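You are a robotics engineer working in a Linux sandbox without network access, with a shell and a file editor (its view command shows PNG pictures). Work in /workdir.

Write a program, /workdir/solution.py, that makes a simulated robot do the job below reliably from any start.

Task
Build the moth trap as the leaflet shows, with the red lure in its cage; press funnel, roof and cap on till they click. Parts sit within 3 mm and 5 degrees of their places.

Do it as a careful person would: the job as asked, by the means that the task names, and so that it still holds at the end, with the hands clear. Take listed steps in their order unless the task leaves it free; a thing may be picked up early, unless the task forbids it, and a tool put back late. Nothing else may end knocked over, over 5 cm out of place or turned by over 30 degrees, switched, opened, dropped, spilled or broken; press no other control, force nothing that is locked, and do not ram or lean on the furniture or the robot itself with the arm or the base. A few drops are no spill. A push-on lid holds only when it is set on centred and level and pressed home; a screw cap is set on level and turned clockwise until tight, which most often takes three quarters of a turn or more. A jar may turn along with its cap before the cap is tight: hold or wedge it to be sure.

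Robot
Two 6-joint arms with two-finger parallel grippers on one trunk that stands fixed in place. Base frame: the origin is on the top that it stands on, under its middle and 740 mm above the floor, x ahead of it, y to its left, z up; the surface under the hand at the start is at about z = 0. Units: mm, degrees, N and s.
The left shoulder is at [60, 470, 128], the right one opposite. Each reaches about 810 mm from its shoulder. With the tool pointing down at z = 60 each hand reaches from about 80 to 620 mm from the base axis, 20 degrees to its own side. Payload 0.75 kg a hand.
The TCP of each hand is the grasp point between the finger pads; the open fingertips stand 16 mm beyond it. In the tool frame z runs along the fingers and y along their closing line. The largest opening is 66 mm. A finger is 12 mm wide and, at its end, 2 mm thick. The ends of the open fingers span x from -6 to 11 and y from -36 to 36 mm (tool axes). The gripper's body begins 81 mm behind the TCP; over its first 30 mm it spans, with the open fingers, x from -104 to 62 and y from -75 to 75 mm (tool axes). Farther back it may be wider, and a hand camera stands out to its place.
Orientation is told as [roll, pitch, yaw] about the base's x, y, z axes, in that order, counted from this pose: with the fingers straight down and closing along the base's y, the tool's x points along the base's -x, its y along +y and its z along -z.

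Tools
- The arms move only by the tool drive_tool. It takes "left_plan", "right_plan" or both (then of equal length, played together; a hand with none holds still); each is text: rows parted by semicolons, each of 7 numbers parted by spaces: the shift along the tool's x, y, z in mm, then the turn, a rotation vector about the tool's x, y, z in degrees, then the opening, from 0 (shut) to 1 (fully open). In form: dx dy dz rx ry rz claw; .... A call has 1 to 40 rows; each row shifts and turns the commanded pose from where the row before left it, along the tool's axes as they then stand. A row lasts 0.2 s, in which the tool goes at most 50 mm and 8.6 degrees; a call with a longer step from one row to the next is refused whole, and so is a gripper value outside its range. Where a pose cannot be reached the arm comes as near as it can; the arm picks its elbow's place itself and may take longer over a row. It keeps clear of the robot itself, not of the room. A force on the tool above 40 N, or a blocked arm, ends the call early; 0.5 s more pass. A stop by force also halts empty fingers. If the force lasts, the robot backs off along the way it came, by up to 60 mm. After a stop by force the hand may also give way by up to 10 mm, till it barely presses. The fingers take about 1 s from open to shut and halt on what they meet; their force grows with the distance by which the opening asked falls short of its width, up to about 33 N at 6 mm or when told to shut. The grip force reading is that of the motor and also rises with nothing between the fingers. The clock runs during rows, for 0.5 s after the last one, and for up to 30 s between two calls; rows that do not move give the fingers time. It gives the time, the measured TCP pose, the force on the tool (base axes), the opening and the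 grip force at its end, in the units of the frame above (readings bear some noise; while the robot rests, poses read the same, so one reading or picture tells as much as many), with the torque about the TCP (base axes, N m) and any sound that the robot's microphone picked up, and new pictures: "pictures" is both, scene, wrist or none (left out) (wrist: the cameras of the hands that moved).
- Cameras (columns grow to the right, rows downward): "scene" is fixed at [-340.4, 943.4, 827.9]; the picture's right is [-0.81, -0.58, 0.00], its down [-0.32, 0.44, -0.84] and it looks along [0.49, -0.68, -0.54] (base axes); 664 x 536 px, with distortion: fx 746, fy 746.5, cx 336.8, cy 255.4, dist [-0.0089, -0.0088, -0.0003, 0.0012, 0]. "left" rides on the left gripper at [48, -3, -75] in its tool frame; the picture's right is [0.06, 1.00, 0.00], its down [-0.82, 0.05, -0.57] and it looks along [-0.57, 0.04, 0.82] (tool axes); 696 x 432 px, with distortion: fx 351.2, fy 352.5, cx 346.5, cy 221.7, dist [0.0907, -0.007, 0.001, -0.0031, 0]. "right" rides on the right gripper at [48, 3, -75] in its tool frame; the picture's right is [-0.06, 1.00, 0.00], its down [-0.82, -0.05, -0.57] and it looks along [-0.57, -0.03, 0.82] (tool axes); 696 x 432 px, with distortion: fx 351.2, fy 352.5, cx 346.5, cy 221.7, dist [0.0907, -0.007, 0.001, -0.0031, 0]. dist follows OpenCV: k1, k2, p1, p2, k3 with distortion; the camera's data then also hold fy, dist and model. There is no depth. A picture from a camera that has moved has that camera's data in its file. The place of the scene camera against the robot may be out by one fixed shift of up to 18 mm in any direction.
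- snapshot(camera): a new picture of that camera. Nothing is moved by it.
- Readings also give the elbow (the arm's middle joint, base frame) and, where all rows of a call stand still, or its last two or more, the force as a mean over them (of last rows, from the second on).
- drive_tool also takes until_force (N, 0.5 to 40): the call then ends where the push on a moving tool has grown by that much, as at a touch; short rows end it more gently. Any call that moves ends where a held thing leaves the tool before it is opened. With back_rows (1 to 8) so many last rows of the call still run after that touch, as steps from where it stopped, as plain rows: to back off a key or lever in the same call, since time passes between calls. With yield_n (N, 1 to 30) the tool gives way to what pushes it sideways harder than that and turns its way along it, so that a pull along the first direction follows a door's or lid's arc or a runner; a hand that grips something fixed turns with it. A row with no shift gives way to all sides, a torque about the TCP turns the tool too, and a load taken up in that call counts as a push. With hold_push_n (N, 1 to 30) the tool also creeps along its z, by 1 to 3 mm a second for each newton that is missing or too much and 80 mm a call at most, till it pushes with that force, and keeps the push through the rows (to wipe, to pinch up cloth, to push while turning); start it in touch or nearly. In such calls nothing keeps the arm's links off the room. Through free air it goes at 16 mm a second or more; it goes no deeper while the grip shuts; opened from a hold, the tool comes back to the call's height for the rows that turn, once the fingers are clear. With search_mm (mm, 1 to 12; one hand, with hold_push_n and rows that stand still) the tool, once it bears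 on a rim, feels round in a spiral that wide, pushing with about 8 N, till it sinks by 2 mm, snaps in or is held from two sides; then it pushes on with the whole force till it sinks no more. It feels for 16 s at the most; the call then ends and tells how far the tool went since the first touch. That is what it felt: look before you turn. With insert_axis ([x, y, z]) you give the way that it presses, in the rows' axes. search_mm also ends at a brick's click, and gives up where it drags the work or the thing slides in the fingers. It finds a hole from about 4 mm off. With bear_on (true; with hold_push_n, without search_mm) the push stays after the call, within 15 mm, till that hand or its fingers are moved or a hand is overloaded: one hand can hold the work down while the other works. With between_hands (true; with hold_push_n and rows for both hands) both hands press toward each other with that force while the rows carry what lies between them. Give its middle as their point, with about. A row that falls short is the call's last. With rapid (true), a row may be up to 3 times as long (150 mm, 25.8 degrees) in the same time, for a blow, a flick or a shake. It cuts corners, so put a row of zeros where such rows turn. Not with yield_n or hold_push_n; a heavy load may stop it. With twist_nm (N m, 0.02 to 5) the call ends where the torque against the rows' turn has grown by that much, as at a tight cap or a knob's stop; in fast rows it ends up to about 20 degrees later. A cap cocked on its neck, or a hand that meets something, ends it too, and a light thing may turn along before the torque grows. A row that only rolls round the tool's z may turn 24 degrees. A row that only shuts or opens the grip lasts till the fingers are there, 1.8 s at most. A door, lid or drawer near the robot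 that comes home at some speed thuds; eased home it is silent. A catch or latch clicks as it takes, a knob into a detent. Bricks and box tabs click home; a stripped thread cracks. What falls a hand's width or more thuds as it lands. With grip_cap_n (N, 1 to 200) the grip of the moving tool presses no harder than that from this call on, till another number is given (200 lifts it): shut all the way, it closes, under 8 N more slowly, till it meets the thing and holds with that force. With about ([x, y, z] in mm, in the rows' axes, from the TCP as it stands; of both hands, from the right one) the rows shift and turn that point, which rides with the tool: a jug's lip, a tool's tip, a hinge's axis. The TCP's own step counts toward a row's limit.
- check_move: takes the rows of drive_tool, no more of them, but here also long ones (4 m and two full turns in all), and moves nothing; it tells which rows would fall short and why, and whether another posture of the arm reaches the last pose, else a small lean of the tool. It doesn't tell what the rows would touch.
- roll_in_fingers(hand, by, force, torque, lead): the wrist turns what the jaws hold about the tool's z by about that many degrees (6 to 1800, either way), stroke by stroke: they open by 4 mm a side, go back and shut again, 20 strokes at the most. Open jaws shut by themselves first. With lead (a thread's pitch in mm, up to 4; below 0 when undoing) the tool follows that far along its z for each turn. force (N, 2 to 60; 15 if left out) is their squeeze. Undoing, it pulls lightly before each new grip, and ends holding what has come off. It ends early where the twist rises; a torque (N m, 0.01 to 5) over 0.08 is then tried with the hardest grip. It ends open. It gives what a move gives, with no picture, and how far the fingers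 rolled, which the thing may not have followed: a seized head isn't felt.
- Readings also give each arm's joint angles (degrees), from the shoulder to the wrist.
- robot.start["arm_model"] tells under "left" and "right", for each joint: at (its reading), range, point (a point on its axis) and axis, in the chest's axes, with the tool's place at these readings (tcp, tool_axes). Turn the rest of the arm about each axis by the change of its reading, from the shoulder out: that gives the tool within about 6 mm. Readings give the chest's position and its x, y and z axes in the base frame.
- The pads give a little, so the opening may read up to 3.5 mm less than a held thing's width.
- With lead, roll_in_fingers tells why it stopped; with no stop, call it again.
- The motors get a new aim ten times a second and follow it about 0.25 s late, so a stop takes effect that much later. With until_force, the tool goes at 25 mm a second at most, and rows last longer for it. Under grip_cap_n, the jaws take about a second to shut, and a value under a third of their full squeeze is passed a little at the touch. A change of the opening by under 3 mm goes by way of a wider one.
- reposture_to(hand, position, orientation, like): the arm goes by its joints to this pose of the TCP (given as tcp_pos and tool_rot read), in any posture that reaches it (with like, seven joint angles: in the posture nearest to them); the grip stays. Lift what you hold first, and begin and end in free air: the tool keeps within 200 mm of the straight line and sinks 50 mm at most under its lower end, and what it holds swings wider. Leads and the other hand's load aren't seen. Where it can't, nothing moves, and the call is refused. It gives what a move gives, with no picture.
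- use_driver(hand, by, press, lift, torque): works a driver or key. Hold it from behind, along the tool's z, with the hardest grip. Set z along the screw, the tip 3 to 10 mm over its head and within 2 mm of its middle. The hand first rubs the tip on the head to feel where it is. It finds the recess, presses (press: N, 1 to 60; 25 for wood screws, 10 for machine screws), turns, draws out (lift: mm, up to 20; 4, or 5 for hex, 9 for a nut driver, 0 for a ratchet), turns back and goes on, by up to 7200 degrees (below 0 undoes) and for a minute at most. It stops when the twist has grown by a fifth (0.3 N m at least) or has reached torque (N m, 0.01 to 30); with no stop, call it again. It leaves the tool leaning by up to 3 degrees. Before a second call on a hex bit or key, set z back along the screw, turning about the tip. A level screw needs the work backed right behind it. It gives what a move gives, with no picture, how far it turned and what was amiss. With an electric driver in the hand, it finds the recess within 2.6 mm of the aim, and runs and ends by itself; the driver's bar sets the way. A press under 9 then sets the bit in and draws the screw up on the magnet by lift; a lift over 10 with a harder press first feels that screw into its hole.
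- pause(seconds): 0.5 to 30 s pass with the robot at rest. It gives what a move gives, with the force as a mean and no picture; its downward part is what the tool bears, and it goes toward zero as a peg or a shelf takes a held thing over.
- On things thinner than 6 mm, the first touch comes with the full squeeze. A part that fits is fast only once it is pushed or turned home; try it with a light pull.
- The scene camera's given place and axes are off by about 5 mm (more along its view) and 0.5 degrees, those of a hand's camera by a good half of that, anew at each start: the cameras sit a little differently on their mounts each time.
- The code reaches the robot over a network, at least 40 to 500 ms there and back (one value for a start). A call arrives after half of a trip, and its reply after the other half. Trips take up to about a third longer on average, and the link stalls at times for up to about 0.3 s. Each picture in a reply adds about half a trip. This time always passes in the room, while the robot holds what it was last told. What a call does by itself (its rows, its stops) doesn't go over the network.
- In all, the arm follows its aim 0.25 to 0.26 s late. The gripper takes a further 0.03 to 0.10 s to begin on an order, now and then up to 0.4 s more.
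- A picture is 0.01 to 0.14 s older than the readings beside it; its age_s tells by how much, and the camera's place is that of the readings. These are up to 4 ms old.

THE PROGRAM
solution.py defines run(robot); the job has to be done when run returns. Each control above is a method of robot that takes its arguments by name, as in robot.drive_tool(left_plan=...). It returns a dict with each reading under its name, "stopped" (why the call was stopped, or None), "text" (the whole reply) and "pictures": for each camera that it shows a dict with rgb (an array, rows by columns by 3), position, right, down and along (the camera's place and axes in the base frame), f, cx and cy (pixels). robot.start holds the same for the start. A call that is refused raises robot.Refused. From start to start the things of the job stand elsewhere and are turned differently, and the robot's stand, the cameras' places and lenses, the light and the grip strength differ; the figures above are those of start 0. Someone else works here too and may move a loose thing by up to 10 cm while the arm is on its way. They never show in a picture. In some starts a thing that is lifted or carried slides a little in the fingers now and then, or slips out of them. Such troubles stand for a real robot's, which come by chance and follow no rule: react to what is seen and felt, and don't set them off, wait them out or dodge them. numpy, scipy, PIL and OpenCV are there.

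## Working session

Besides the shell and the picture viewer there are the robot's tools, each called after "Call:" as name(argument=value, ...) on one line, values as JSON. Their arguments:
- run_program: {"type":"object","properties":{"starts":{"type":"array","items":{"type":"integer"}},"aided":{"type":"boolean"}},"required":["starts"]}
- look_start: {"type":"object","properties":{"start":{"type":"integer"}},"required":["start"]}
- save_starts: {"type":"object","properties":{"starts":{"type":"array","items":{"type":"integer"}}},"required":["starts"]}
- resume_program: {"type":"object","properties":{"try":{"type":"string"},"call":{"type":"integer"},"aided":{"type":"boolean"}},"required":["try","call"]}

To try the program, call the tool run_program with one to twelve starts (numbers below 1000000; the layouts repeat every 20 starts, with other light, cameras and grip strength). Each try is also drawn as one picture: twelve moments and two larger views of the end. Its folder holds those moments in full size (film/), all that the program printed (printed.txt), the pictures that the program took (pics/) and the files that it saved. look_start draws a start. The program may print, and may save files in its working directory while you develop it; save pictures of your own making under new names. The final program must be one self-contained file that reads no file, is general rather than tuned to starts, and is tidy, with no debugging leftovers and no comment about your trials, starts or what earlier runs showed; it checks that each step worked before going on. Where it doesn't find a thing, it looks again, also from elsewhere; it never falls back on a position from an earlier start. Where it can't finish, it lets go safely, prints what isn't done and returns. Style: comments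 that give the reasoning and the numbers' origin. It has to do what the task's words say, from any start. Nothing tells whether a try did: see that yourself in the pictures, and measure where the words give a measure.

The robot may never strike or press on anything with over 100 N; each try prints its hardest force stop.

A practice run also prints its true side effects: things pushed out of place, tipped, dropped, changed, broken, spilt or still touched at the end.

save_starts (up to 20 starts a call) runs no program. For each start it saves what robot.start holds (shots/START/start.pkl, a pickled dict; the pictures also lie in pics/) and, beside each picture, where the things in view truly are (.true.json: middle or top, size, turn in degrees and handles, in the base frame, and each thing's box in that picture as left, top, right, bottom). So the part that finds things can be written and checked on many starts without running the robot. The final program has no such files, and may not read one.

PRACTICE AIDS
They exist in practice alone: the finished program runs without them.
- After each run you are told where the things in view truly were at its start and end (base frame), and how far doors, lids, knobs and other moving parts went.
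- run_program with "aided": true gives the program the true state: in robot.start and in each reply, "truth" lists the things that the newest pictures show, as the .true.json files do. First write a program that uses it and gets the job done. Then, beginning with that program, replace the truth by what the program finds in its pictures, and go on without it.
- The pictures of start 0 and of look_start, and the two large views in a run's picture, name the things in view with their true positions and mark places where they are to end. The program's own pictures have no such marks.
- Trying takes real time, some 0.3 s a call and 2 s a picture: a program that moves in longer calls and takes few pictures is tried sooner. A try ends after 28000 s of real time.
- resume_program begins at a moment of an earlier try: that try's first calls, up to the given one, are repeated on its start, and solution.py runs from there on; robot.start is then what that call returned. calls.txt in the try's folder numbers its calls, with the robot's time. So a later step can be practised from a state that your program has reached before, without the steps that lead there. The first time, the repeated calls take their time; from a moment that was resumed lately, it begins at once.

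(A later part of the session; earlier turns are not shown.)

```bash
cd /workdir; cat dev/src/b_view.py
```

```text
# ----------------------------------------------------------------------------
# One picture
# ----------------------------------------------------------------------------

# Corners of one finger (tool frame; y counts outward from the half gap), for masking it.
FINGER_HULL = np.array([(-1.7, -0.2, 16), (6, -0.2, 16), (7.9, 2.6, 16), (13.8, 13.7, -12),
                        (20, 25, -42), (31, 28, -58), (31, 3, -58), (-11.9, 2.6, -12),
                        (-29, 6, -60), (-29, 28, -60), (20, 28, -68), (20, 3, -68)])
# The three straight edges that outline a fingertip, each running with the finger on one side.
FINGER_LINES = np.array([[(-2.5, 0, 13.8), (-11.86, 2.61, -12)],
                         [(13.78, 13.71, -12), (8.35, 3.5, 13.8)],
                         [(4.5, -0.18, 16), (-0.2, -0.19, 16)]])


class View:
    """A picture with its lens, its pixels sorted by colour and what hides the parts in it."""

    def __init__(self, camera, picture):
        self.camera = camera
        self.given = pose(picture["position"], rot(rotvec(
            np.c_[picture["right"], picture["down"], picture["along"]])))
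        self.focal = np.array([picture["f"], picture.get("fy", picture["f"])])
        self.centre = np.array([picture["cx"], picture["cy"]])
        self.dist = np.array(picture.get("dist", np.zeros(5)), float)
        self.image = cv2.GaussianBlur(picture["rgb"].astype(np.float32), (0, 0), 0.7)
        self.size = np.array(self.image.shape[1::-1])
        self.pose = self.given
        self.colours = None
        self.clutter = np.full(self.image.shape[:2], np.inf, np.float32)    # depth of robot and leaflet
        self.robot = None                                                   # where the robot may show

    def lens(self, points):
        """Pixels of points in the camera's frame; those beside or behind it land far outside."""
        ahead = points[..., 2] > 0.6 * np.hypot(points[..., 0], points[..., 1])
        x, y = np.moveaxis(points[..., :2] / np.where(ahead, points[..., 2], 1e9)[..., None], -1, 0)
        k1, k2, p1, p2, k3 = self.dist
        r2 = x * x + y * y
        gain = 1 + r2 * (k1 + r2 * (k2 + r2 * k3))
        bent = np.stack([x * gain + 2 * p1 * x * y + p2 * (r2 + 2 * x * x),
                         y * gain + 2 * p2 * x * y + p1 * (r2 + 2 * y * y)], -1)
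        return np.where(ahead[..., None], bent * self.focal + self.centre, -9999.0)

    def project(self, points):
        return self.lens(apply(inv(self.pose), points))

    def depth(self, points):
        return (points - self.pose[:3, 3]) @ self.pose[:3, 2]

    def rays(self, pixels):
        """Directions in the base frame, scaled to a depth of one."""
        flat = (np.reshape(pixels, (-1, 1, 2)) - self.centre) / self.focal
        flat = cv2.undistortPoints(flat, np.eye(3), self.dist)[:, 0]
        return np.c_[flat, np.ones(len(flat))] @ self.pose[:3, :3].T

    def on_level(self, pixels, height):
        rays = self.rays(pixels)
        return self.pose[:3, 3] + rays * (height - self.pose[2, 3]) / np.minimum(rays[:, 2:], -1e-3)

    def lookup(self, image, pixels, outside):
        index = np.rint(pixels).astype(int)
        inside = ((index >= 1) & (index < self.size - 1)).all(-1)
        index = np.clip(index, 0, self.size - 1)
        return np.where(inside, image[index[..., 1], index[..., 0]], outside)

    def covered(self, pixels, colour, depth):
        """Where robot or leaflet stand in front of this depth. Black is also lost against the robot."""
        return (self.lookup(self.clutter, pixels, 0) < depth + 25) | (
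            self.lookup(self.robot, pixels, True) & (colour == BLACK))

    def evidence(self, pixels, colour, depth):
        """The pixels' colours; -1 where robot or leaflet may hide or mimic a part of this colour."""
        hidden = self.covered(pixels, colour, np.inf if colour == WHITE else depth)
        return np.where(hidden, -1, self.colour_at(pixels, colour))

    def colour_at(self, pixels, sought):
        """Seen from above, the cage's top shines as grey as white in the shade: that tells nothing."""
        seen = self.lookup(self.colours, pixels, OTHER).astype(int)
        return np.where((seen == WHITE) & (sought == BLACK), OTHER, seen)

    def sort_colours(self, tones):
        """Sorts the pixels by colour, with the table as a grey card. tones lists how this camera has
        shown the table so far; where little of it shows, the last tone stands in.

        The scales are logarithms of colour ratios, which shadows leave alone. On the first the
        table scatters by 0.1 and white lies 0.35 below it, but only 0.15 where the table's blue
        shines on it.
        """
        red, green, blue = np.moveaxis(np.log(self.image + 4), -1, 0)
        scales = np.stack([blue - red, green - (red + blue) / 2, np.log(self.image.mean(2) + 4)], -1)
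        spots = grid(*[np.arange(2, size, 5) for size in self.size])
        over_table = (abs(self.on_level(spots, 0)[:, :2] - [300, 0]) < [340, 560]).all(1)
        spots = spots[over_table & (self.lookup(self.clutter, spots, 0) == np.inf)].astype(int)
        spots = scales[spots[:, 1], spots[:, 0]]
        if not tones:       # whatever the colour cast, the table is the bluest large thing
            tones.append(np.median(spots[spots[:, 0] > np.percentile(spots[:, 0], 92) - 0.15], 0))
        spots = spots[(abs(spots - tones[0]) < [0.18, 0.12, 0.8]).all(1)]
        if len(spots) > 150:
            tones.append(np.median(spots, 0))
        tone = tones[-1]
        bluish, greenish, light = np.moveaxis(scales - tone, -1, 0)
        reddish = red - green + tone[0] / 2 + tone[1] - 0.2
        colours = np.full(bluish.shape, OTHER, np.uint8)
        colours[(bluish > -0.12) & (abs(greenish) < 0.12)] = TABLE
        colours[(bluish < -0.15) & (bluish > -0.7) & (abs(greenish) < 0.1) & (light > -0.5)] = WHITE
        colours[(bluish > -0.75) & (abs(greenish) < 0.2)
                & ((light < -1.05) | (light < -0.5) & (bluish < -0.1))] = BLACK
        colours[(greenish > np.where(light > -0.8, 0.13, 0.2)) & (bluish > -0.6)] = GREEN
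        colours[(bluish < -0.9) & (reddish > -0.05)] = YELLOW
        colours[(bluish < -0.5) & (reddish > -0.2) & (greenish > 0.12) & (light > 0)] = YELLOW     # overexposed
        colours[(bluish < -0.75) & (reddish > 0.5)] = RED
        self.colours = colours

    def hide_balls(self, balls):
        depth, pixels = self.depth(balls[:, :3]), self.project(balls[:, :3])
        layer = np.full_like(self.clutter, np.inf)
        for i in np.argsort(-depth):
            if pixels[i, 0] > -9000 and depth[i] > balls[i, 3] + 10:
                # Toward the picture's edge a ball is drawn out; the margin covers that.
                size = balls[i, 3] * norm(balls[i, :3] - self.pose[:3, 3]) / depth[i] ** 2
                cv2.circle(layer, tuple(int(v) for v in pixels[i]),
                           int(self.focal[0] * size) + 3, float(depth[i]), -1)
        self.clutter = np.minimum(self.clutter, layer)

    def hide_fingers(self, mount, gap):
        for sign in (-1, 1):
            corners = apply(inv(mount), (FINGER_HULL + gap / 2 * Y_AXIS) * [1, sign, 1])
            flat = corners[:, :2] / np.maximum(corners[:, 2:], 1)
            outline = cv2.convexHull((flat * self.focal + self.centre).astype(np.int32))
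            cv2.fillConvexPoly(self.clutter, outline, 1.0)
            cv2.polylines(self.clutter, [outline], True, 1.0, 11)

    def across(self, pixels, normals, reach):
        """Offsets, in half pixels, along the normals; the pixels there; the colour's slope there."""
        offsets = np.arange(-reach - 1, reach + 1.01, 0.5)
        spots = (pixels[:, None] + offsets[:, None] * normals[:, None]).astype(np.float32)
        values = cv2.remap(self.image, spots[..., 0], spots[..., 1], cv2.INTER_CUBIC)
        return offsets[1:-1], spots[:, 1:-1], values[:, 2:] - values[:, :-2]


def peaks(strength, offsets, allowed=True):
    """For each row the offset of its best peak, between the samples, and whether it has one."""
    left, mid, right = strength[:, :-2], strength[:, 1:-1], strength[:, 2:]
    fine = offsets[1:-1] + 0.25 * (left - right) / np.minimum(left - 2 * mid + right, -1e-6)
    # Grain makes slopes of 1 to 2 grey levels a pixel. Of two edges the nearer is preferred.
    score = (mid * ((mid >= left) & (mid >= right) & (mid > 3)
                    & np.broadcast_to(allowed, strength.shape)[:, 1:-1])
             * np.exp(-(offsets[1:-1] / offsets[-1]) ** 2))
    best = np.arange(len(score)), score.argmax(1)
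    return fine[best], score[best] > 0


def normals_at(to_pixels, points, tangents):
    pixels = to_pixels(points)
    along = to_pixels(points + 0.05 * tangents) - pixels
    along /= np.linalg.norm(along, axis=1)[:, None] + 1e-12
    return pixels, along[:, ::-1] * [1, -1]


def slopes(function, count, step=0.02):
    """The Jacobian of function at zero."""
    base = function(np.zeros(count))
    return np.stack([(function(step * unit) - base) / step for unit in np.eye(count)], -1)


def fit_mount(view, mount, gap, step):
    """The camera's step off its given mount, from a guess and the open fingers' outline; None if unclear."""
    points = np.vstack([np.linspace(*line, count) for line, count in zip(FINGER_LINES, (14, 14, 5))])
    tangents = np.repeat(FINGER_LINES[:, 1] - FINGER_LINES[:, 0], (14, 14, 5), 0) / 20
    points = np.vstack([(points + gap / 2 * Y_AXIS) * [1, sign, 1] for sign in (1, -1)])
    tangents = np.vstack([tangents * [sign, 1, sign] for sign in (1, -1)])
    stiffness = np.diag(1 / MOUNT_SPREAD ** 2)
    for reach in (26, 20, 14, 9, 5, 3, 2):
        def to_pixels(points, extra=np.zeros(6)):
            return view.lens(apply(inv(nudged(mount, step + extra)), points))
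        pixels, normals = normals_at(to_pixels, points, tangents)
        offsets, _, slope = view.across(pixels, normals, reach)
        miss, found = peaks(-slope.mean(2), offsets)
        jacobian = slopes(lambda extra: (to_pixels(points, extra) * normals).sum(1), 6)
        weighted = jacobian.T * found / (1 + (4 * miss / reach) ** 2) / 0.5 ** 2
        step = step + np.linalg.solve(weighted @ jacobian + stiffness, weighted @ miss - stiffness @ step)
    return step if (found & (abs(miss) < 0.5)).mean() > 0.8 else None


def trace(view, pixels, places):
    """What the parts, standing at these places, show at the pixels: depth, name, colour, shade."""
    rays = view.rays(pixels)
    depth, shade = np.full(len(rays), np.inf), np.zeros(len(rays))
    names, colours = np.full(len(rays), "", "U8"), np.full(len(rays), TABLE)
    for name, place in places.items():
        shape, eye = SHAPES[name], apply(inv(place), view.pose[:3, 3])
        local = rays @ place[:3, :3]
        miss = np.linalg.norm(np.cross(shape.middle - eye, local), axis=1) / np.linalg.norm(local, axis=1)
        near = np.flatnonzero(miss < np.hypot(shape.radius, shape.height / 2))
        for solid in shape.solids if len(near) else ():
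            t, face = solid.hit(eye, local[near])
            first = t < depth[near]
            index = near[first]
            depth[index], shade[index] = t[first], face[first]
            names[index], colours[index] = name, solid.colour
    return depth, names, colours, shade


def in_view(view, points, places):
    """Which of the points the picture shows, near enough for the smallest part to span 9 pixels."""
    pixels, depth = view.project(points), view.depth(points)
    return ~view.covered(pixels, BLACK, depth) & (depth < np.minimum(trace(view, pixels, places)[0], 500))


def votes(seen, colour):
    """For pixels: 1 with the colour, -1 with another, 0 where it is hidden or unclear."""
    return (seen == colour) - 1.0 * ((seen != colour) & (seen >= 0) & (seen != OTHER))


def likely_places(view, name, rests, count):
    """Of these poses, shifted over the table, the few that best cover the part's colour and no more."""
    shape, found = SHAPES[name], []
    spacing, around = max(shape.radius / 4, 2.5), ring(1, 0, 12)[:, :2]
    seeds = 2.0 * np.argwhere(view.colours[::2, ::2] == shape.colour)[:, ::-1]
    if not len(seeds):
        return []
    centre = apply(rests[0], shape.core).mean(0)
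    spots = view.on_level(seeds, centre[2])
    shows = view.evidence(seeds, shape.colour, view.depth(spots)) >= 0
    spots = spots[shows & (spots[:, 0] > -200) & (spots[:, 0] < 750) & (abs(spots[:, 1]) < 620)]
    spots = spacing * np.unique(np.rint(spots * [1, 1, 0] / spacing), axis=0)
    depth = view.depth(spots + centre[2] * UP)[:, None]
    for rest in rests:
        core = apply(rest, shape.core)
        shifts = spots - core.mean(0) * [1, 1, 0]
        pixels = view.project(core + shifts[:, None])
        middle = pixels.mean(1, keepdims=True)
        band = np.take_along_axis(pixels, (pixels @ around.T).argmax(1)[..., None], 1)
        band = middle + 1.55 * (band - middle) + around
        inner, outer = (votes(view.evidence(at, shape.colour, depth), shape.colour).mean(1)
                        for at in (pixels, band))
        found += [(inner[i] - outer[i], pose(shifts[i]) @ rest)
                  for i in np.flatnonzero((inner > 0.3) & (outer < -0.2))]
    best = []
    for _, place in sorted(found, key=lambda item: -item[0]):
        if all(norm(place[:3, 3] - other[:3, 3]) > shape.radius or place[:3, 2] @ other[:3, 2] < 0
               for other in best):
            best.append(place)
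            if len(best) == count:
                break
    return best


class Match:
    """How well a part at a place agrees with the colours in a picture.

    Inside its outline the pixels should have its colour, and in a band around it they should not.
    """

    def __init__(self, view, name, place, others):
        self.view, self.colour = view, SHAPES[name].colour
        self.depth = view.depth(apply(place, SHAPES[name].middle))
        hull = view.project(apply(place, SHAPES[name].hull))
        hull = hull[hull[:, 0] > -9000]
        self.pixels, self.inside, self.behind, self.area = np.zeros((0, 2)), np.zeros(0, bool), np.zeros(0), 1
        if len(hull) < 6:
            return
        band = 0.08 * np.ptp(hull, axis=0).min() + 3
        low = np.maximum(hull.min(0) - band, -0.1 * view.size)
        high = np.minimum(hull.max(0) + band, 1.1 * view.size)
        if (high - low).min() < 6:
            return
        pixels = grid(*np.linspace(low, high, 30).T)
        own = trace(view, pixels, {name: place})[0]
        depth, _, colours, _ = trace(view, pixels, others)
        self.area = max(np.isfinite(own).sum(), 1)
        useful = np.where(np.isfinite(own), own < depth, colours != self.colour)
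        self.pixels, self.inside, self.behind = pixels[useful], np.isfinite(own)[useful], colours[useful]

    def best_shift(self, reach):
        shift = np.zeros(2)
        while True:
            shifts = shift + reach * grid(*[np.linspace(-1, 1, 9)] * 2)
            own = votes(self.view.evidence(self.pixels + shifts[:, None], self.colour, self.depth), self.colour)
            # Hidden pixels add nothing either way, so a shift is scored by the part's colour that
            # it covers less the other colours that it covers.
            score = own[:, self.inside].sum(1) - 1e-3 * np.linalg.norm(shifts, axis=1)
            shift, reach = shifts[score.argmax()], reach / 3
            if reach < 1.5:
                return shift

    def judge(self):
        """Shares: of the part that shows; of that in its colour; of the band in it; of the band as expected."""
        seen = self.view.evidence(self.pixels, self.colour, self.depth)
        inner, band = seen[self.inside & (seen >= 0)], ~self.inside & (seen >= 0)
        if len(inner) < 12 or band.sum() < 8:
            return 0.0, 0.0, 1.0, 0.0
        return (len(inner) / self.area, (inner == self.colour).sum() / max((inner != OTHER).sum(), 12),
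                (seen[band] == self.colour).mean(), (seen == self.behind)[band].mean())


def slide_to_match(view, name, place, others, spread, reach):
    """Moves the part, in the ways its covariance allows, till it covers its colour best."""
    for _ in range(4):
        match = Match(view, name, place, others)
        if not match.inside.any():
            break
        shift = match.best_shift(reach)
        if norm(shift) < 1.5:
            break
        focus = apply(inv(place), view.pose[:3, 3] + match.depth * view.rays(
            match.pixels[match.inside].mean(0))[0])
        jacobian = slopes(lambda step: view.project(apply(nudged(place, step), focus)), 6)
        gain = spread @ jacobian.T @ np.linalg.inv(jacobian @ spread @ jacobian.T + np.eye(2))
        place, reach = nudged(place, gain @ shift), max(reach / 2, 4)
    return place


def grain_of(view, name, place):
    """The unit for measuring edges, in pixels: one, or 0.6 mm where the part is so near that the
    pixels are finer than its model."""
    return float(np.clip(0.6 * view.focal[0] / norm(apply(place, SHAPES[name].middle) - view.pose[:3, 3]), 1, 2.5))


def visible_edges(view, name, place, others):
    """The part's edges that should show: points, tangents, colours on either side, change of shade."""
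    eye, grain = apply(inv(place), view.pose[:3, 3]), grain_of(view, name, place)
    spacing = 3.5 * grain * norm(eye - SHAPES[name].middle) / view.focal[0]
    sets = [solid.edges(eye, spacing) for solid in SHAPES[name].solids]
    points, tangents = (np.vstack(part) for part in zip(*sets))
    pixels, normals = normals_at(lambda p: view.project(apply(place, p)), points, tangents)
    depth = view.depth(apply(place, points))
    keep = ~np.any([view.covered(pixels + side * normals, SHAPES[name].colour, depth) for side in (-3, 3)], 0)
    if keep.sum() < 10:
        return None
    points, tangents, pixels, normals, depth = (a[keep] for a in (points, tangents, pixels, normals, depth))
    offsets = grain * np.array([-2, -0.3, 0.3, 2])[:, None, None]
    met, names, colours, shade = (a.reshape(4, -1) for a in trace(
        view, pixels + offsets * normals, {**others, name: place}))
    outline = colours[1] != colours[2]
    if SHAPES[name].colour == WHITE:    # it doesn't stand out from the leaflet
        outline &= (view.lookup(view.clutter, pixels, 0) == np.inf) | (colours[1:3] != TABLE).all(0)
    contrast = np.where(colours[1] != colours[2], 0, shade[2] - shade[1])
    keep = ((met[1:3].max(0) > depth - 1.5) & (met[1:3].min(0) > depth - 12) & (names[1:3] == name).any(0)
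            & (colours[0] == colours[1]) & (colours[2] == colours[3])
            & (outline | (abs(contrast) > 0.25) & (shade[0] == shade[1]) & (shade[2] == shade[3])))
    return points[keep], tangents[keep], colours[1:3, keep], contrast[keep]


# For a further step from the fitted pose, rows @ step = values + unit noise. Of the model's edge
# points a share was met; support is the number of those met less the number of those missed.
Fit = namedtuple("Fit", "pose rows values share support")


def fit_edges(view, name, place, others, spread, coarseness=1):
    """Fits the part to the edges in the picture, held only loosely by the covariance spread.

    A coarser fit reaches farther for its edges. Returns a Fit, or None.
    """
    step = np.zeros(7)      # the pose, and how many pixels too fat the outline shows
    stiffness = np.zeros((7, 7))
    stiffness[:6, :6], stiffness[6, 6] = np.linalg.inv(spread), 1 / 0.15 ** 2
    own, grain = SHAPES[name].colour, coarseness * grain_of(view, name, place)
    for turn, reach in enumerate((9, 7, 5, 4, 3, 2.5, 2, 2)):
        fitted = nudged(place, step[:6])
        if turn in (0, 4):
            edges = visible_edges(view, name, fitted, others)
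            if edges is None or len(edges[0]) < 10:
                return None
            points, tangents, sides, contrast = edges
        pixels, normals = normals_at(lambda p: view.project(apply(fitted, p)), points, tangents)
        offsets, spots, slope = view.across(pixels, grain * normals, reach)
        before, after = (view.colour_at(spots + side * grain * normals[:, None], own) for side in (-2, 2))
        # An outline must have the part's colour on its own side only; an edge within the part
        # must, while that is upright, grow lighter toward the face that looks up more.
        inward = (sides[1] == own) * 1.0 - (sides[0] == own)
        inner, outer = np.where(inward[:, None] > 0, (after, before), (before, after))
        allowed = np.where(inward[:, None] != 0, ((inner == own) | (inner == OTHER)) & (outer != own),
                           (inner != TABLE) & (outer != TABLE))
        strength = np.where(inward[:, None] != 0, np.linalg.norm(slope, axis=2) / np.sqrt(3),
                            slope.mean(2) * np.sign(contrast)[:, None] if tilt(place) < 45
                            else abs(slope.mean(2)))
        miss, found = peaks(strength, offsets, allowed)
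        miss = miss + inward * step[6]
        jacobian = np.c_[slopes(lambda extra: (view.project(apply(nudged(fitted, extra), points))
                                               * normals).sum(1) / grain, 6), -inward]
        noise = np.where(inward != 0, 0.45, 0.8)
        weighted = jacobian.T * found / (1 + (4 * miss / reach) ** 2) / noise ** 2
        information, pull = weighted @ jacobian, weighted @ miss
        step += np.linalg.solve(information + stiffness, pull - stiffness @ step)
    fat = information[:6, 6] / (information[6, 6] + stiffness[6, 6])
    pull = pull[:6] - fat * (pull[6] - stiffness[6, 6] * step[6])
    weights, axes = np.linalg.eigh(information[:6, :6] - np.outer(fat, information[6, :6]))
    root, axes = np.sqrt(weights[weights > 1e-3]), axes.T[weights > 1e-3]
    met = found & (abs(miss) < 1)
    if met.sum() < 10:
        return None
    return Fit(fitted, root[:, None] * axes, axes @ pull / root, np.average(met, weights=noise ** -2),
               met.sum() - (~met).sum())


def best_turn(view, name, place):
    """The place with the turn at which the funnel's posts or the roof's dots lie on yellow."""
    if name not in ("funnel", "roof"):
        return place, np.inf
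    marks = np.vstack([POSTS + z * UP for z in (range(45, 86, 4) if name == "funnel" else [15])])
    body, scores = SHAPES[name].solids[0], []
    eye = apply(inv(place), view.pose[:3, 3])
    for turn in range(90):
        points = marks @ rot(turn * UP).T
        pixels = view.project(apply(place, points))
        telling = view.lookup(view.clutter, pixels, 0) > view.depth(apply(place, points))
        if name == "funnel":    # posts tell only where they stand out from the body
            telling &= np.isinf(body.hit(eye, points - eye)[0])
        yellow = view.lookup(view.colours, pixels[telling], OTHER) == YELLOW
        scores.append(yellow.sum() - 0.5 * (~yellow).sum() * (name == "funnel"))
    smooth = sum(np.roll(scores, shift) * (4 - abs(shift)) for shift in range(-3, 4)) / 16
    return place @ pose(turn=rot(float(smooth.argmax()) * UP)), smooth.max() / (4 if name == "funnel" else 1)


def find_leaflet(views, places):
    """The leaflet's frame: where its face covers the most paper and the least else."""
    worths = []
    for view in views:
        worth = np.where(view.colours == TABLE, -1.0, np.where(view.colours == OTHER, -0.7, 1))
        explained = np.isfinite(view.clutter).astype(np.uint8)
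        for name, place in places.items():
            outline = view.project(apply(place, SHAPES[name].hull))
            if (outline > -9000).all():
                cv2.fillConvexPoly(explained, cv2.convexHull(outline.astype(np.int32)), 1)
        worths.append(cv2.GaussianBlur(worth * (1 - explained), (0, 0), 4))
    best, score = np.array([425.0, 0, 0]), None     # it stands ahead and faces the robot
    for reach, counts, cells in (([275, 600, 24], (19, 31, 7), 6), ([40, 50, 8], (7, 7, 7), 16),
                                 ([10, 12, 2], (5, 5, 5), 20)):
        across, rise = (grid(range(cells), range(cells)).T + 0.5) / cells
        face = np.outer(2 * across - 1, Y_AXIS) * LEAFLET_HALF_WIDTH + np.outer(rise, LEAFLET_TOP)
        frames = [pose([x, y, 0], rot(turn * UP)) for x, y, turn in
                  best + grid(*[np.linspace(-r, r, count) for r, count in zip(reach, counts)])]
        spots = np.array([apply(frame, face) for frame in frames])
        normals = np.array(frames)[:, :3, :3] @ np.cross(LEAFLET_TOP, Y_AXIS) * 2 * LEAFLET_HALF_WIDTH
        score = np.zeros(len(frames))
        for view, worth in zip(views, worths):
            facing = np.maximum(((view.pose[:3, 3] - spots) * normals[:, None]).sum(2), 0)
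            area = facing / np.maximum(view.depth(spots), 250) ** 3     # of the face, as an angle
            score += (view.lookup(worth, view.project(spots), 0) * area).mean(1)
        frame = frames[score.argmax()]
        best = np.r_[frame[:2, 3], bearing(frame[:3, 0])]
    return frame
```

```bash
cd /workdir; cat dev/src/c_world.py
```

```text
# ----------------------------------------------------------------------------
# What is where. One Kalman filter holds the errors of both arms, those of the
# cameras and the parts' poses, so that every picture also calibrates the arm.
# ----------------------------------------------------------------------------

MOUNT_SPREAD = np.array([2.8, 1.5, 2.8, 0.3, 0.3, 0.3])     # as told of the hand cameras
DRIFT_SPREAD = np.array([0.6, 0.6, 0.6, 0.08, 0.08, 0.08])  # what the arm's model leaves over
ARM_SPREAD = np.r_[0.8, 0.8, 1.2, 2, 2, 3,      # zero errors of the joints; 2 to 6 degrees in all
                   3, 3, 1.5, 0.4, 0.4,         # shift and tilt of the arm's foot
                   1, 1,                        # lengths of the two long links
                   0.3, 0.3,                    # sag of shoulder and elbow, stretched out level
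                   DRIFT_SPREAD, MOUNT_SPREAD]
DRIFT, MOUNT = slice(15, 21), slice(21, 27)
SCENE_SPREAD = np.array([12, 12, 12, 0.5, 0.5, 0.5])
ON_TABLE = np.array([1, 1, 0.002, 0.002, 0.002, 1])         # a standing part can only slide and turn
MEASURED = ("seen", "moved")
SURPRISE = 30.0     # a squared error that is far beyond chance for six degrees of freedom


def spread_of(shift, lean, turn):
    return np.array([shift, shift, shift, lean, lean, turn], float)


def pivoted(spread, lever):
    """The covariance of a pose that shifts by these spreads and turns about a point, lever away."""
    modes = np.diag(spread)
    modes[3:, :3] = np.cross(np.radians(modes[3:, 3:]), lever)
    return modes.T @ modes


def least_error(view, shape, place):
    """Covariance of a fitted pose however many edges there are: model and lens are only so good.

    Distance and lean toward the camera show only in the size and the ellipses of the outline.
    """
    middle = place[:3, :3] @ shape.middle
    sight = place[:3, 3] + middle - view.pose[:3, 3]
    pixel = norm(sight) / view.focal[0]
    share = (0.15 + 0.3 * pixel) / shape.radius     # the outline's error against its size
    nod = share * np.cross(sight, place[:3, 2]) / norm(sight)
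    modes = np.array([[*sight * max(share / 3, 1 / view.focal[0]), 0, 0, 0],
                      [*np.cross(middle, nod), *np.degrees(nod)]])
    return modes.T @ modes + np.diag(spread_of(0.1 + 0.2 * pixel, 8 / shape.radius, 0.15) ** 2)


class World:
    def __init__(self, start):
        self.slots, spreads = {}, []
        for name, spread in [("left", ARM_SPREAD), ("right", ARM_SPREAD), ("scene", SCENE_SPREAD),
                             *[(name, np.ones(6)) for name in SHAPES]]:
            self.slots[name] = len(spreads) + np.arange(len(spread))
            spreads.extend(spread)
        self.state, self.cov = np.zeros(len(spreads)), np.diag(np.square(spreads))
        self.parent, self.origin = {}, {}       # a part rides on a hand, a part or the table (None)
        self.joints, self.read, self.gap = {}, {}, {}
        self.note(start)
        self.given_mount = {side: inv(self.read[side]) @ View(side, start["pictures"][side]).given
                            for side in SIDES}
        self.mount_known = set()
        self.tones = {camera: [] for camera in start["pictures"]}
        self.leaflet = None
        self.lost = set()                       # parts that are no longer where they were last seen
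        self.grasps = {side: [] for side in SIDES}      # the tool poses that have been tried

    def note(self, reply):
        """Takes over the readings of a reply."""
        for side in SIDES:
            if side + "_tcp_pos" not in reply:
                continue
            roll, pitch, yaw = reply[side + "_tool_rot"]
            read = pose(reply[side + "_tcp_pos"],
                        rot(yaw * UP) @ rot(pitch * Y_AXIS) @ rot(roll * X_AXIS) @ FINGERS_DOWN)
            # What the model leaves over changes with the posture, over some 200 mm or 50 degrees.
            way = norm(between(self.read.get(side, read), read) * [1, 1, 1, 4, 4, 4])
            keep, slot = np.exp(-(way + 3) / 200), self.slots[side][DRIFT]
            self.state[slot] *= keep
            self.cov[slot] *= keep
            self.cov[:, slot] *= keep
            self.cov[slot, slot] += (1 - keep ** 2) * DRIFT_SPREAD ** 2
            self.read[side], self.gap[side] = read, reply[side + "_finger_gap"]
            self.joints[side] = np.delete(reply[side + "_joint angles"], 2)     # the third is a dummy

    def true_tool(self, side, read, joints, state):
        error = state[self.slots[side]]
        lever = np.sin(np.radians([joints[1] + 11, joints[1] + joints[2]]))
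        bent = joints + error[:6] + np.r_[0, error[13] * lever.mean(), error[14] * lever[1], 0, 0, 0]
        foot = pose(SHOULDER[side])
        foot = nudged(foot, np.r_[error[6:11], 0]) @ inv(foot)
        # The joints read to 0.1 degrees only, so they give just the correction to the finer pose.
        tool = foot @ forward(side, bent, error[11:13])[2] @ inv(forward(side, joints)[2]) @ read
        return nudged(tool, error[DRIFT])

    def reading_for(self, side, tool):
        """What the arm must read for its tool to be truly there."""
        read = tool
        for _ in range(3):
            joints = inverse(side, read)
            joints = self.joints[side] if joints is None else joints
            read = read @ inv(self.true_tool(side, read, joints, self.state)) @ tool
        return read

    def place(self, name, state=None):
        """The true pose of a hand or a part."""
        state = self.state if state is None else state
        if name is None:
            return np.eye(4)
        if name in SIDES:
            return self.true_tool(name, self.read[name], self.joints[name], state)
        return self.place(self.parent[name], state) @ self.relative(name, state)

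    def relative(self, name, state=None):
        """The pose of a part on what carries it."""
        return nudged(self.origin[name], (self.state if state is None else state)[self.slots[name]])

    def mount(self, side, state):
        return nudged(self.given_mount[side], state[self.slots[side][MOUNT]])

    def camera(self, view, state):
        if view.camera == "scene":
            return nudged(view.given, state[self.slots["scene"]])
        return self.place(view.camera, state) @ self.mount(view.camera, state)

    def chain(self, name):
        """The part and all that carries it."""
        return [name] + (self.chain(self.parent[name]) if self.parent.get(name) else [])

    def stack(self, name):
        """All the parts that ride on this hand or part, and the part itself."""
        return [other for other in self.parent if name in self.chain(other)]

    def places(self, without=None):
        return {name: self.place(name) for name in self.parent if name != without}

    def jacobian(self, function, names):
        """Of a function of the state that depends on these hands, cameras and parts only."""
        index = np.unique(np.concatenate([self.slots[name] for name in names]))
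        result = slopes(lambda step: function(self.state + np.bincount(index, step, len(self.state))),
                        len(index))
        full = np.zeros((len(result), len(self.state)))
        full[:, index] = result
        return full

    def put(self, name, parent, relative, spread):
        """Forgets what was known of a part and starts afresh."""
        slot = self.slots[name]
        self.parent[name], self.origin[name] = parent, relative
        self.state[slot] = self.cov[slot] = self.cov[:, slot] = 0
        self.loosen(name, spread)

    def loosen(self, name, spread):
        """Allows for a part having shifted; in a hand it turns about the pads."""
        slot, parent = self.slots[name], self.parent[name]
        lever = self.relative(name)[:3, 3] - TIP / 2 if parent in SIDES else np.zeros(3)
        self.cov[np.ix_(slot, slot)] += pivoted(spread * (1 if parent else ON_TABLE), lever)

    def forget(self, name):
        for other in self.stack(name):
            del self.parent[other]
        self.lost.discard(name)

    def doubt(self, name, base):
        """The standard error, across the level, of where one hand or part is against another."""
        jacobian = self.jacobian(lambda state: (self.place(name, state) - self.place(base, state))[:2, 3],
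                                 self.chain(name) + self.chain(base))
        return np.sqrt(np.linalg.eigvalsh(jacobian @ self.cov @ jacobian.T)[-1])

    def correct(self, jacobian, innovation, noise):
        gain = self.cov @ jacobian.T @ np.linalg.inv(jacobian @ self.cov @ jacobian.T + noise)
        self.state = self.state + gain @ innovation
        self.cov = self.cov - gain @ jacobian @ self.cov
        self.cov = (self.cov + self.cov.T) / 2

    def measure_mount(self, view):
        side, shifts = view.camera, 1.5 * np.diag(MOUNT_SPREAD)[:3]
        for guess in (np.zeros(6), *shifts, *-shifts):
            step = fit_mount(view, self.given_mount[side], self.gap[side], guess)
            if step is not None:
                slot = self.slots[side][MOUNT]
                self.correct(np.eye(len(self.state))[slot], step - self.state[slot],
                             np.diag(spread_of(0.4, 0.2, 0.2) ** 2))
                self.mount_known.add(side)
                return

    def open_view(self, camera, picture):
        view = View(camera, picture)
        if camera in SIDES and camera not in self.mount_known and self.gap[camera] > 60:
            self.measure_mount(view)
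        view.pose = self.camera(view, self.state)
        balls = [link for side in SIDES if side != camera
                 for link in arm_balls(side, self.joints[side], self.place(side), self.gap[side])]
        view.hide_balls(np.vstack([MAST, *ARM_FEET.values(), *balls]))
        if camera in SIDES:
            view.hide_fingers(self.mount(camera, self.state), self.gap[camera])
        view.robot = np.isfinite(view.clutter)
        if self.leaflet is not None:
            view.hide_balls(moved(self.leaflet, LEAFLET_BALLS))
        view.sort_colours(self.tones[camera])
        return view

    def see(self, camera, picture):
        """Takes in a picture. Its verdicts tell which parts were seen, had moved or were gone."""
        view = self.open_view(camera, picture)
        view.verdicts = {}
        for name in SHAPES:     # the large ones first: they tell most about the camera's pose
            if name in self.parent:
                view.verdicts[name] = self.track(view, name)
        for name in SHAPES:
            root, verdict = self.chain(name)[-1], view.verdicts.get(name)
            if root in SIDES or self.shows(view.verdicts, root):
                self.lost.discard(root)
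                continue
            if verdict == "gone":
                self.lost.add(root)
            # A large part may have been moved far and still cover much of its old place.
            wanted = name not in self.parent or root in self.lost or name not in SMALL and verdict != "hidden"
            if wanted and self.search(view, name):
                view.verdicts[name] = "moved"
                self.lost.discard(root)
        return view

    def shows(self, verdicts, root):
        """Whether this part, or one that rides on it, was measured."""
        return any(verdicts.get(name) in MEASURED for name in self.stack(root))

    def track(self, view, name):
        """Measures a part near where it is thought to be.

        It is "seen" there or has "moved"; where its edges can't be measured, its colour tells
        whether it is "there" or "gone". None means that the picture doesn't tell, though the place
        is not "hidden".
        """
        shape, expected, others = SHAPES[name], self.place(name), self.places(name)
        shown, agrees, spills, _ = Match(view, name, expected, others).judge()
        if shown < 0.1:
            return "hidden"
        by_colour = ("gone" if shown > 0.4 and agrees < 0.55 else
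                     "there" if shown > 0.3 and agrees > 0.85 and spills < 0.15 else None)
        names = [view.camera] + self.chain(name)

        def apparent(state):    # a wrong camera pose looks like a displaced part
            return view.pose @ inv(self.camera(view, state)) @ self.place(name, state)

        jacobian = self.jacobian(lambda state: between(expected, apparent(state)), names)

        def weigh(fit):
            """The fit as a measurement, and its squared distance from what was expected, in standard errors."""
            rows, innovation = fit.rows @ jacobian, fit.values - fit.rows @ between(fit.pose, expected)
            noise = np.eye(len(rows)) + fit.rows @ least_error(view, shape, fit.pose) @ fit.rows.T
            return (rows, innovation, noise), innovation @ np.linalg.solve(rows @ self.cov @ rows.T + noise, innovation)

        tight = 4 * jacobian @ self.cov @ jacobian.T + 0.3 ** 2 * np.eye(6)
        # The fit must be free to show a part that was pushed or has slid in the fingers.
        spread = tight + np.diag((spread_of(4, 3, 3) if self.parent[name] else spread_of(15, 1, 3) * ON_TABLE) ** 2)
        scale = view.focal[0] / norm(apply(expected, shape.middle) - view.pose[:3, 3])
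        reach = np.clip(scale * np.sqrt(np.linalg.eigvalsh(spread[:3, :3])[-1]), 5, 60)
        start = slide_to_match(view, name, expected, others, spread, reach)
        shown, agrees, spills, _ = Match(view, name, start, others).judge()
        if agrees < 0.6 or spills > 0.4:
            return by_colour
        fit, verdict = fit_edges(view, name, start, others, spread), "seen"
        if fit is None or fit.share < 0.5:
            return by_colour
        view.notes = getattr(view, 'notes', []) + [(name, round(shown, 2), round(agrees, 2), round(spills, 2), round(fit[3], 2), round(weigh(fit)[1], 1))]  # DEV
        if weigh(fit)[1] > SURPRISE:
            # So free a fit may also lock onto shading; one from the expected place comes first.
            near = fit_edges(view, name, expected, others, tight)
            held = self.chain(name)[-1] in SIDES
            view.notes += [(name, 0, 0, 0, round(near[3], 2), round(weigh(near)[1], 1))] if near else []  # DEV
            if near is not None and near.share > max(fit.share - 0.2, 0.5) and weigh(near)[1] < SURPRISE:
                fit = near
            elif shown > 0.3 and fit.share > 0.65 if held else shown > 0.5 and fit.share > 0.8:
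                verdict = "moved"
                for size in (1, 2, 4, 8, 15):   # no more is forgotten than it takes to explain the picture
                    if weigh(fit)[1] > SURPRISE / 3:
                        self.loosen(name if held else self.chain(name)[-1], spread_of(size, size, size))
            else:
                return None
        self.correct(*weigh(fit)[0])
        view.pose = self.camera(view, self.state)
        return verdict

    def search(self, view, name):
        """Looks for a part anywhere on the table. One that was lost may also have toppled."""
        shape, root = SHAPES[name], self.chain(name)[-1]
        on_root = inv(self.place(root)) @ self.place(name) if root != name else ORIGIN
        others = {other: place for other, place in self.places().items()
                  if self.chain(other)[-1] not in {root, *self.lost}}
        places = likely_places(view, name, [raised(ORIGIN, on_root[2, 3])], 3)
        if name in self.lost and name in SMALL:
            places += likely_places(view, name, [shape.grounded(rot(turn * UP) @ rot(
                shape.rest_tilts[1] * Y_AXIS)) for turn in range(0, 360, 20)], 4)
            if name != "lure":      # its two ends are alike
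                places += likely_places(view, name, [shape.grounded(rot(180 * Y_AXIS))], 2)
        if name in self.parent and root not in self.lost:   # others move things by 10 cm at most
            places = [place for place in places if norm((place - self.place(name))[:2, 3]) < 130]
        best, best_support = None, 0
        spread = np.diag((spread_of(30, 1, 8) * ON_TABLE) ** 2)
        for place in places:
            reach = 0.4 * shape.radius * view.focal[0] / view.depth(place[:3, 3])
            place, marks = best_turn(view, name, slide_to_match(view, name, place, others, spread, reach))
            fit = fit_edges(view, name, place, others, spread + np.eye(6))
            if fit is None or fit.share < 0.6 or marks < 1.2:
                continue
            shown, agrees, spills, table = Match(view, name, fit.pose, others).judge()
            if shown > 0.4 and agrees > 0.8 and spills < 0.25 and table > 0.55 and fit.support > best_support:
                best, best_support = shape.settled(fit.pose) if root == name else place, fit.support
        if best is None:
            return False
        before = dict(self.parent), dict(self.origin), self.state.copy(), self.cov.copy()
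        self.put(root, None, best @ inv(on_root), spread_of(25, 1, 8))
        if self.track(view, name) in MEASURED:
            return True
        self.parent, self.origin, self.state, self.cov = before
        return False
```

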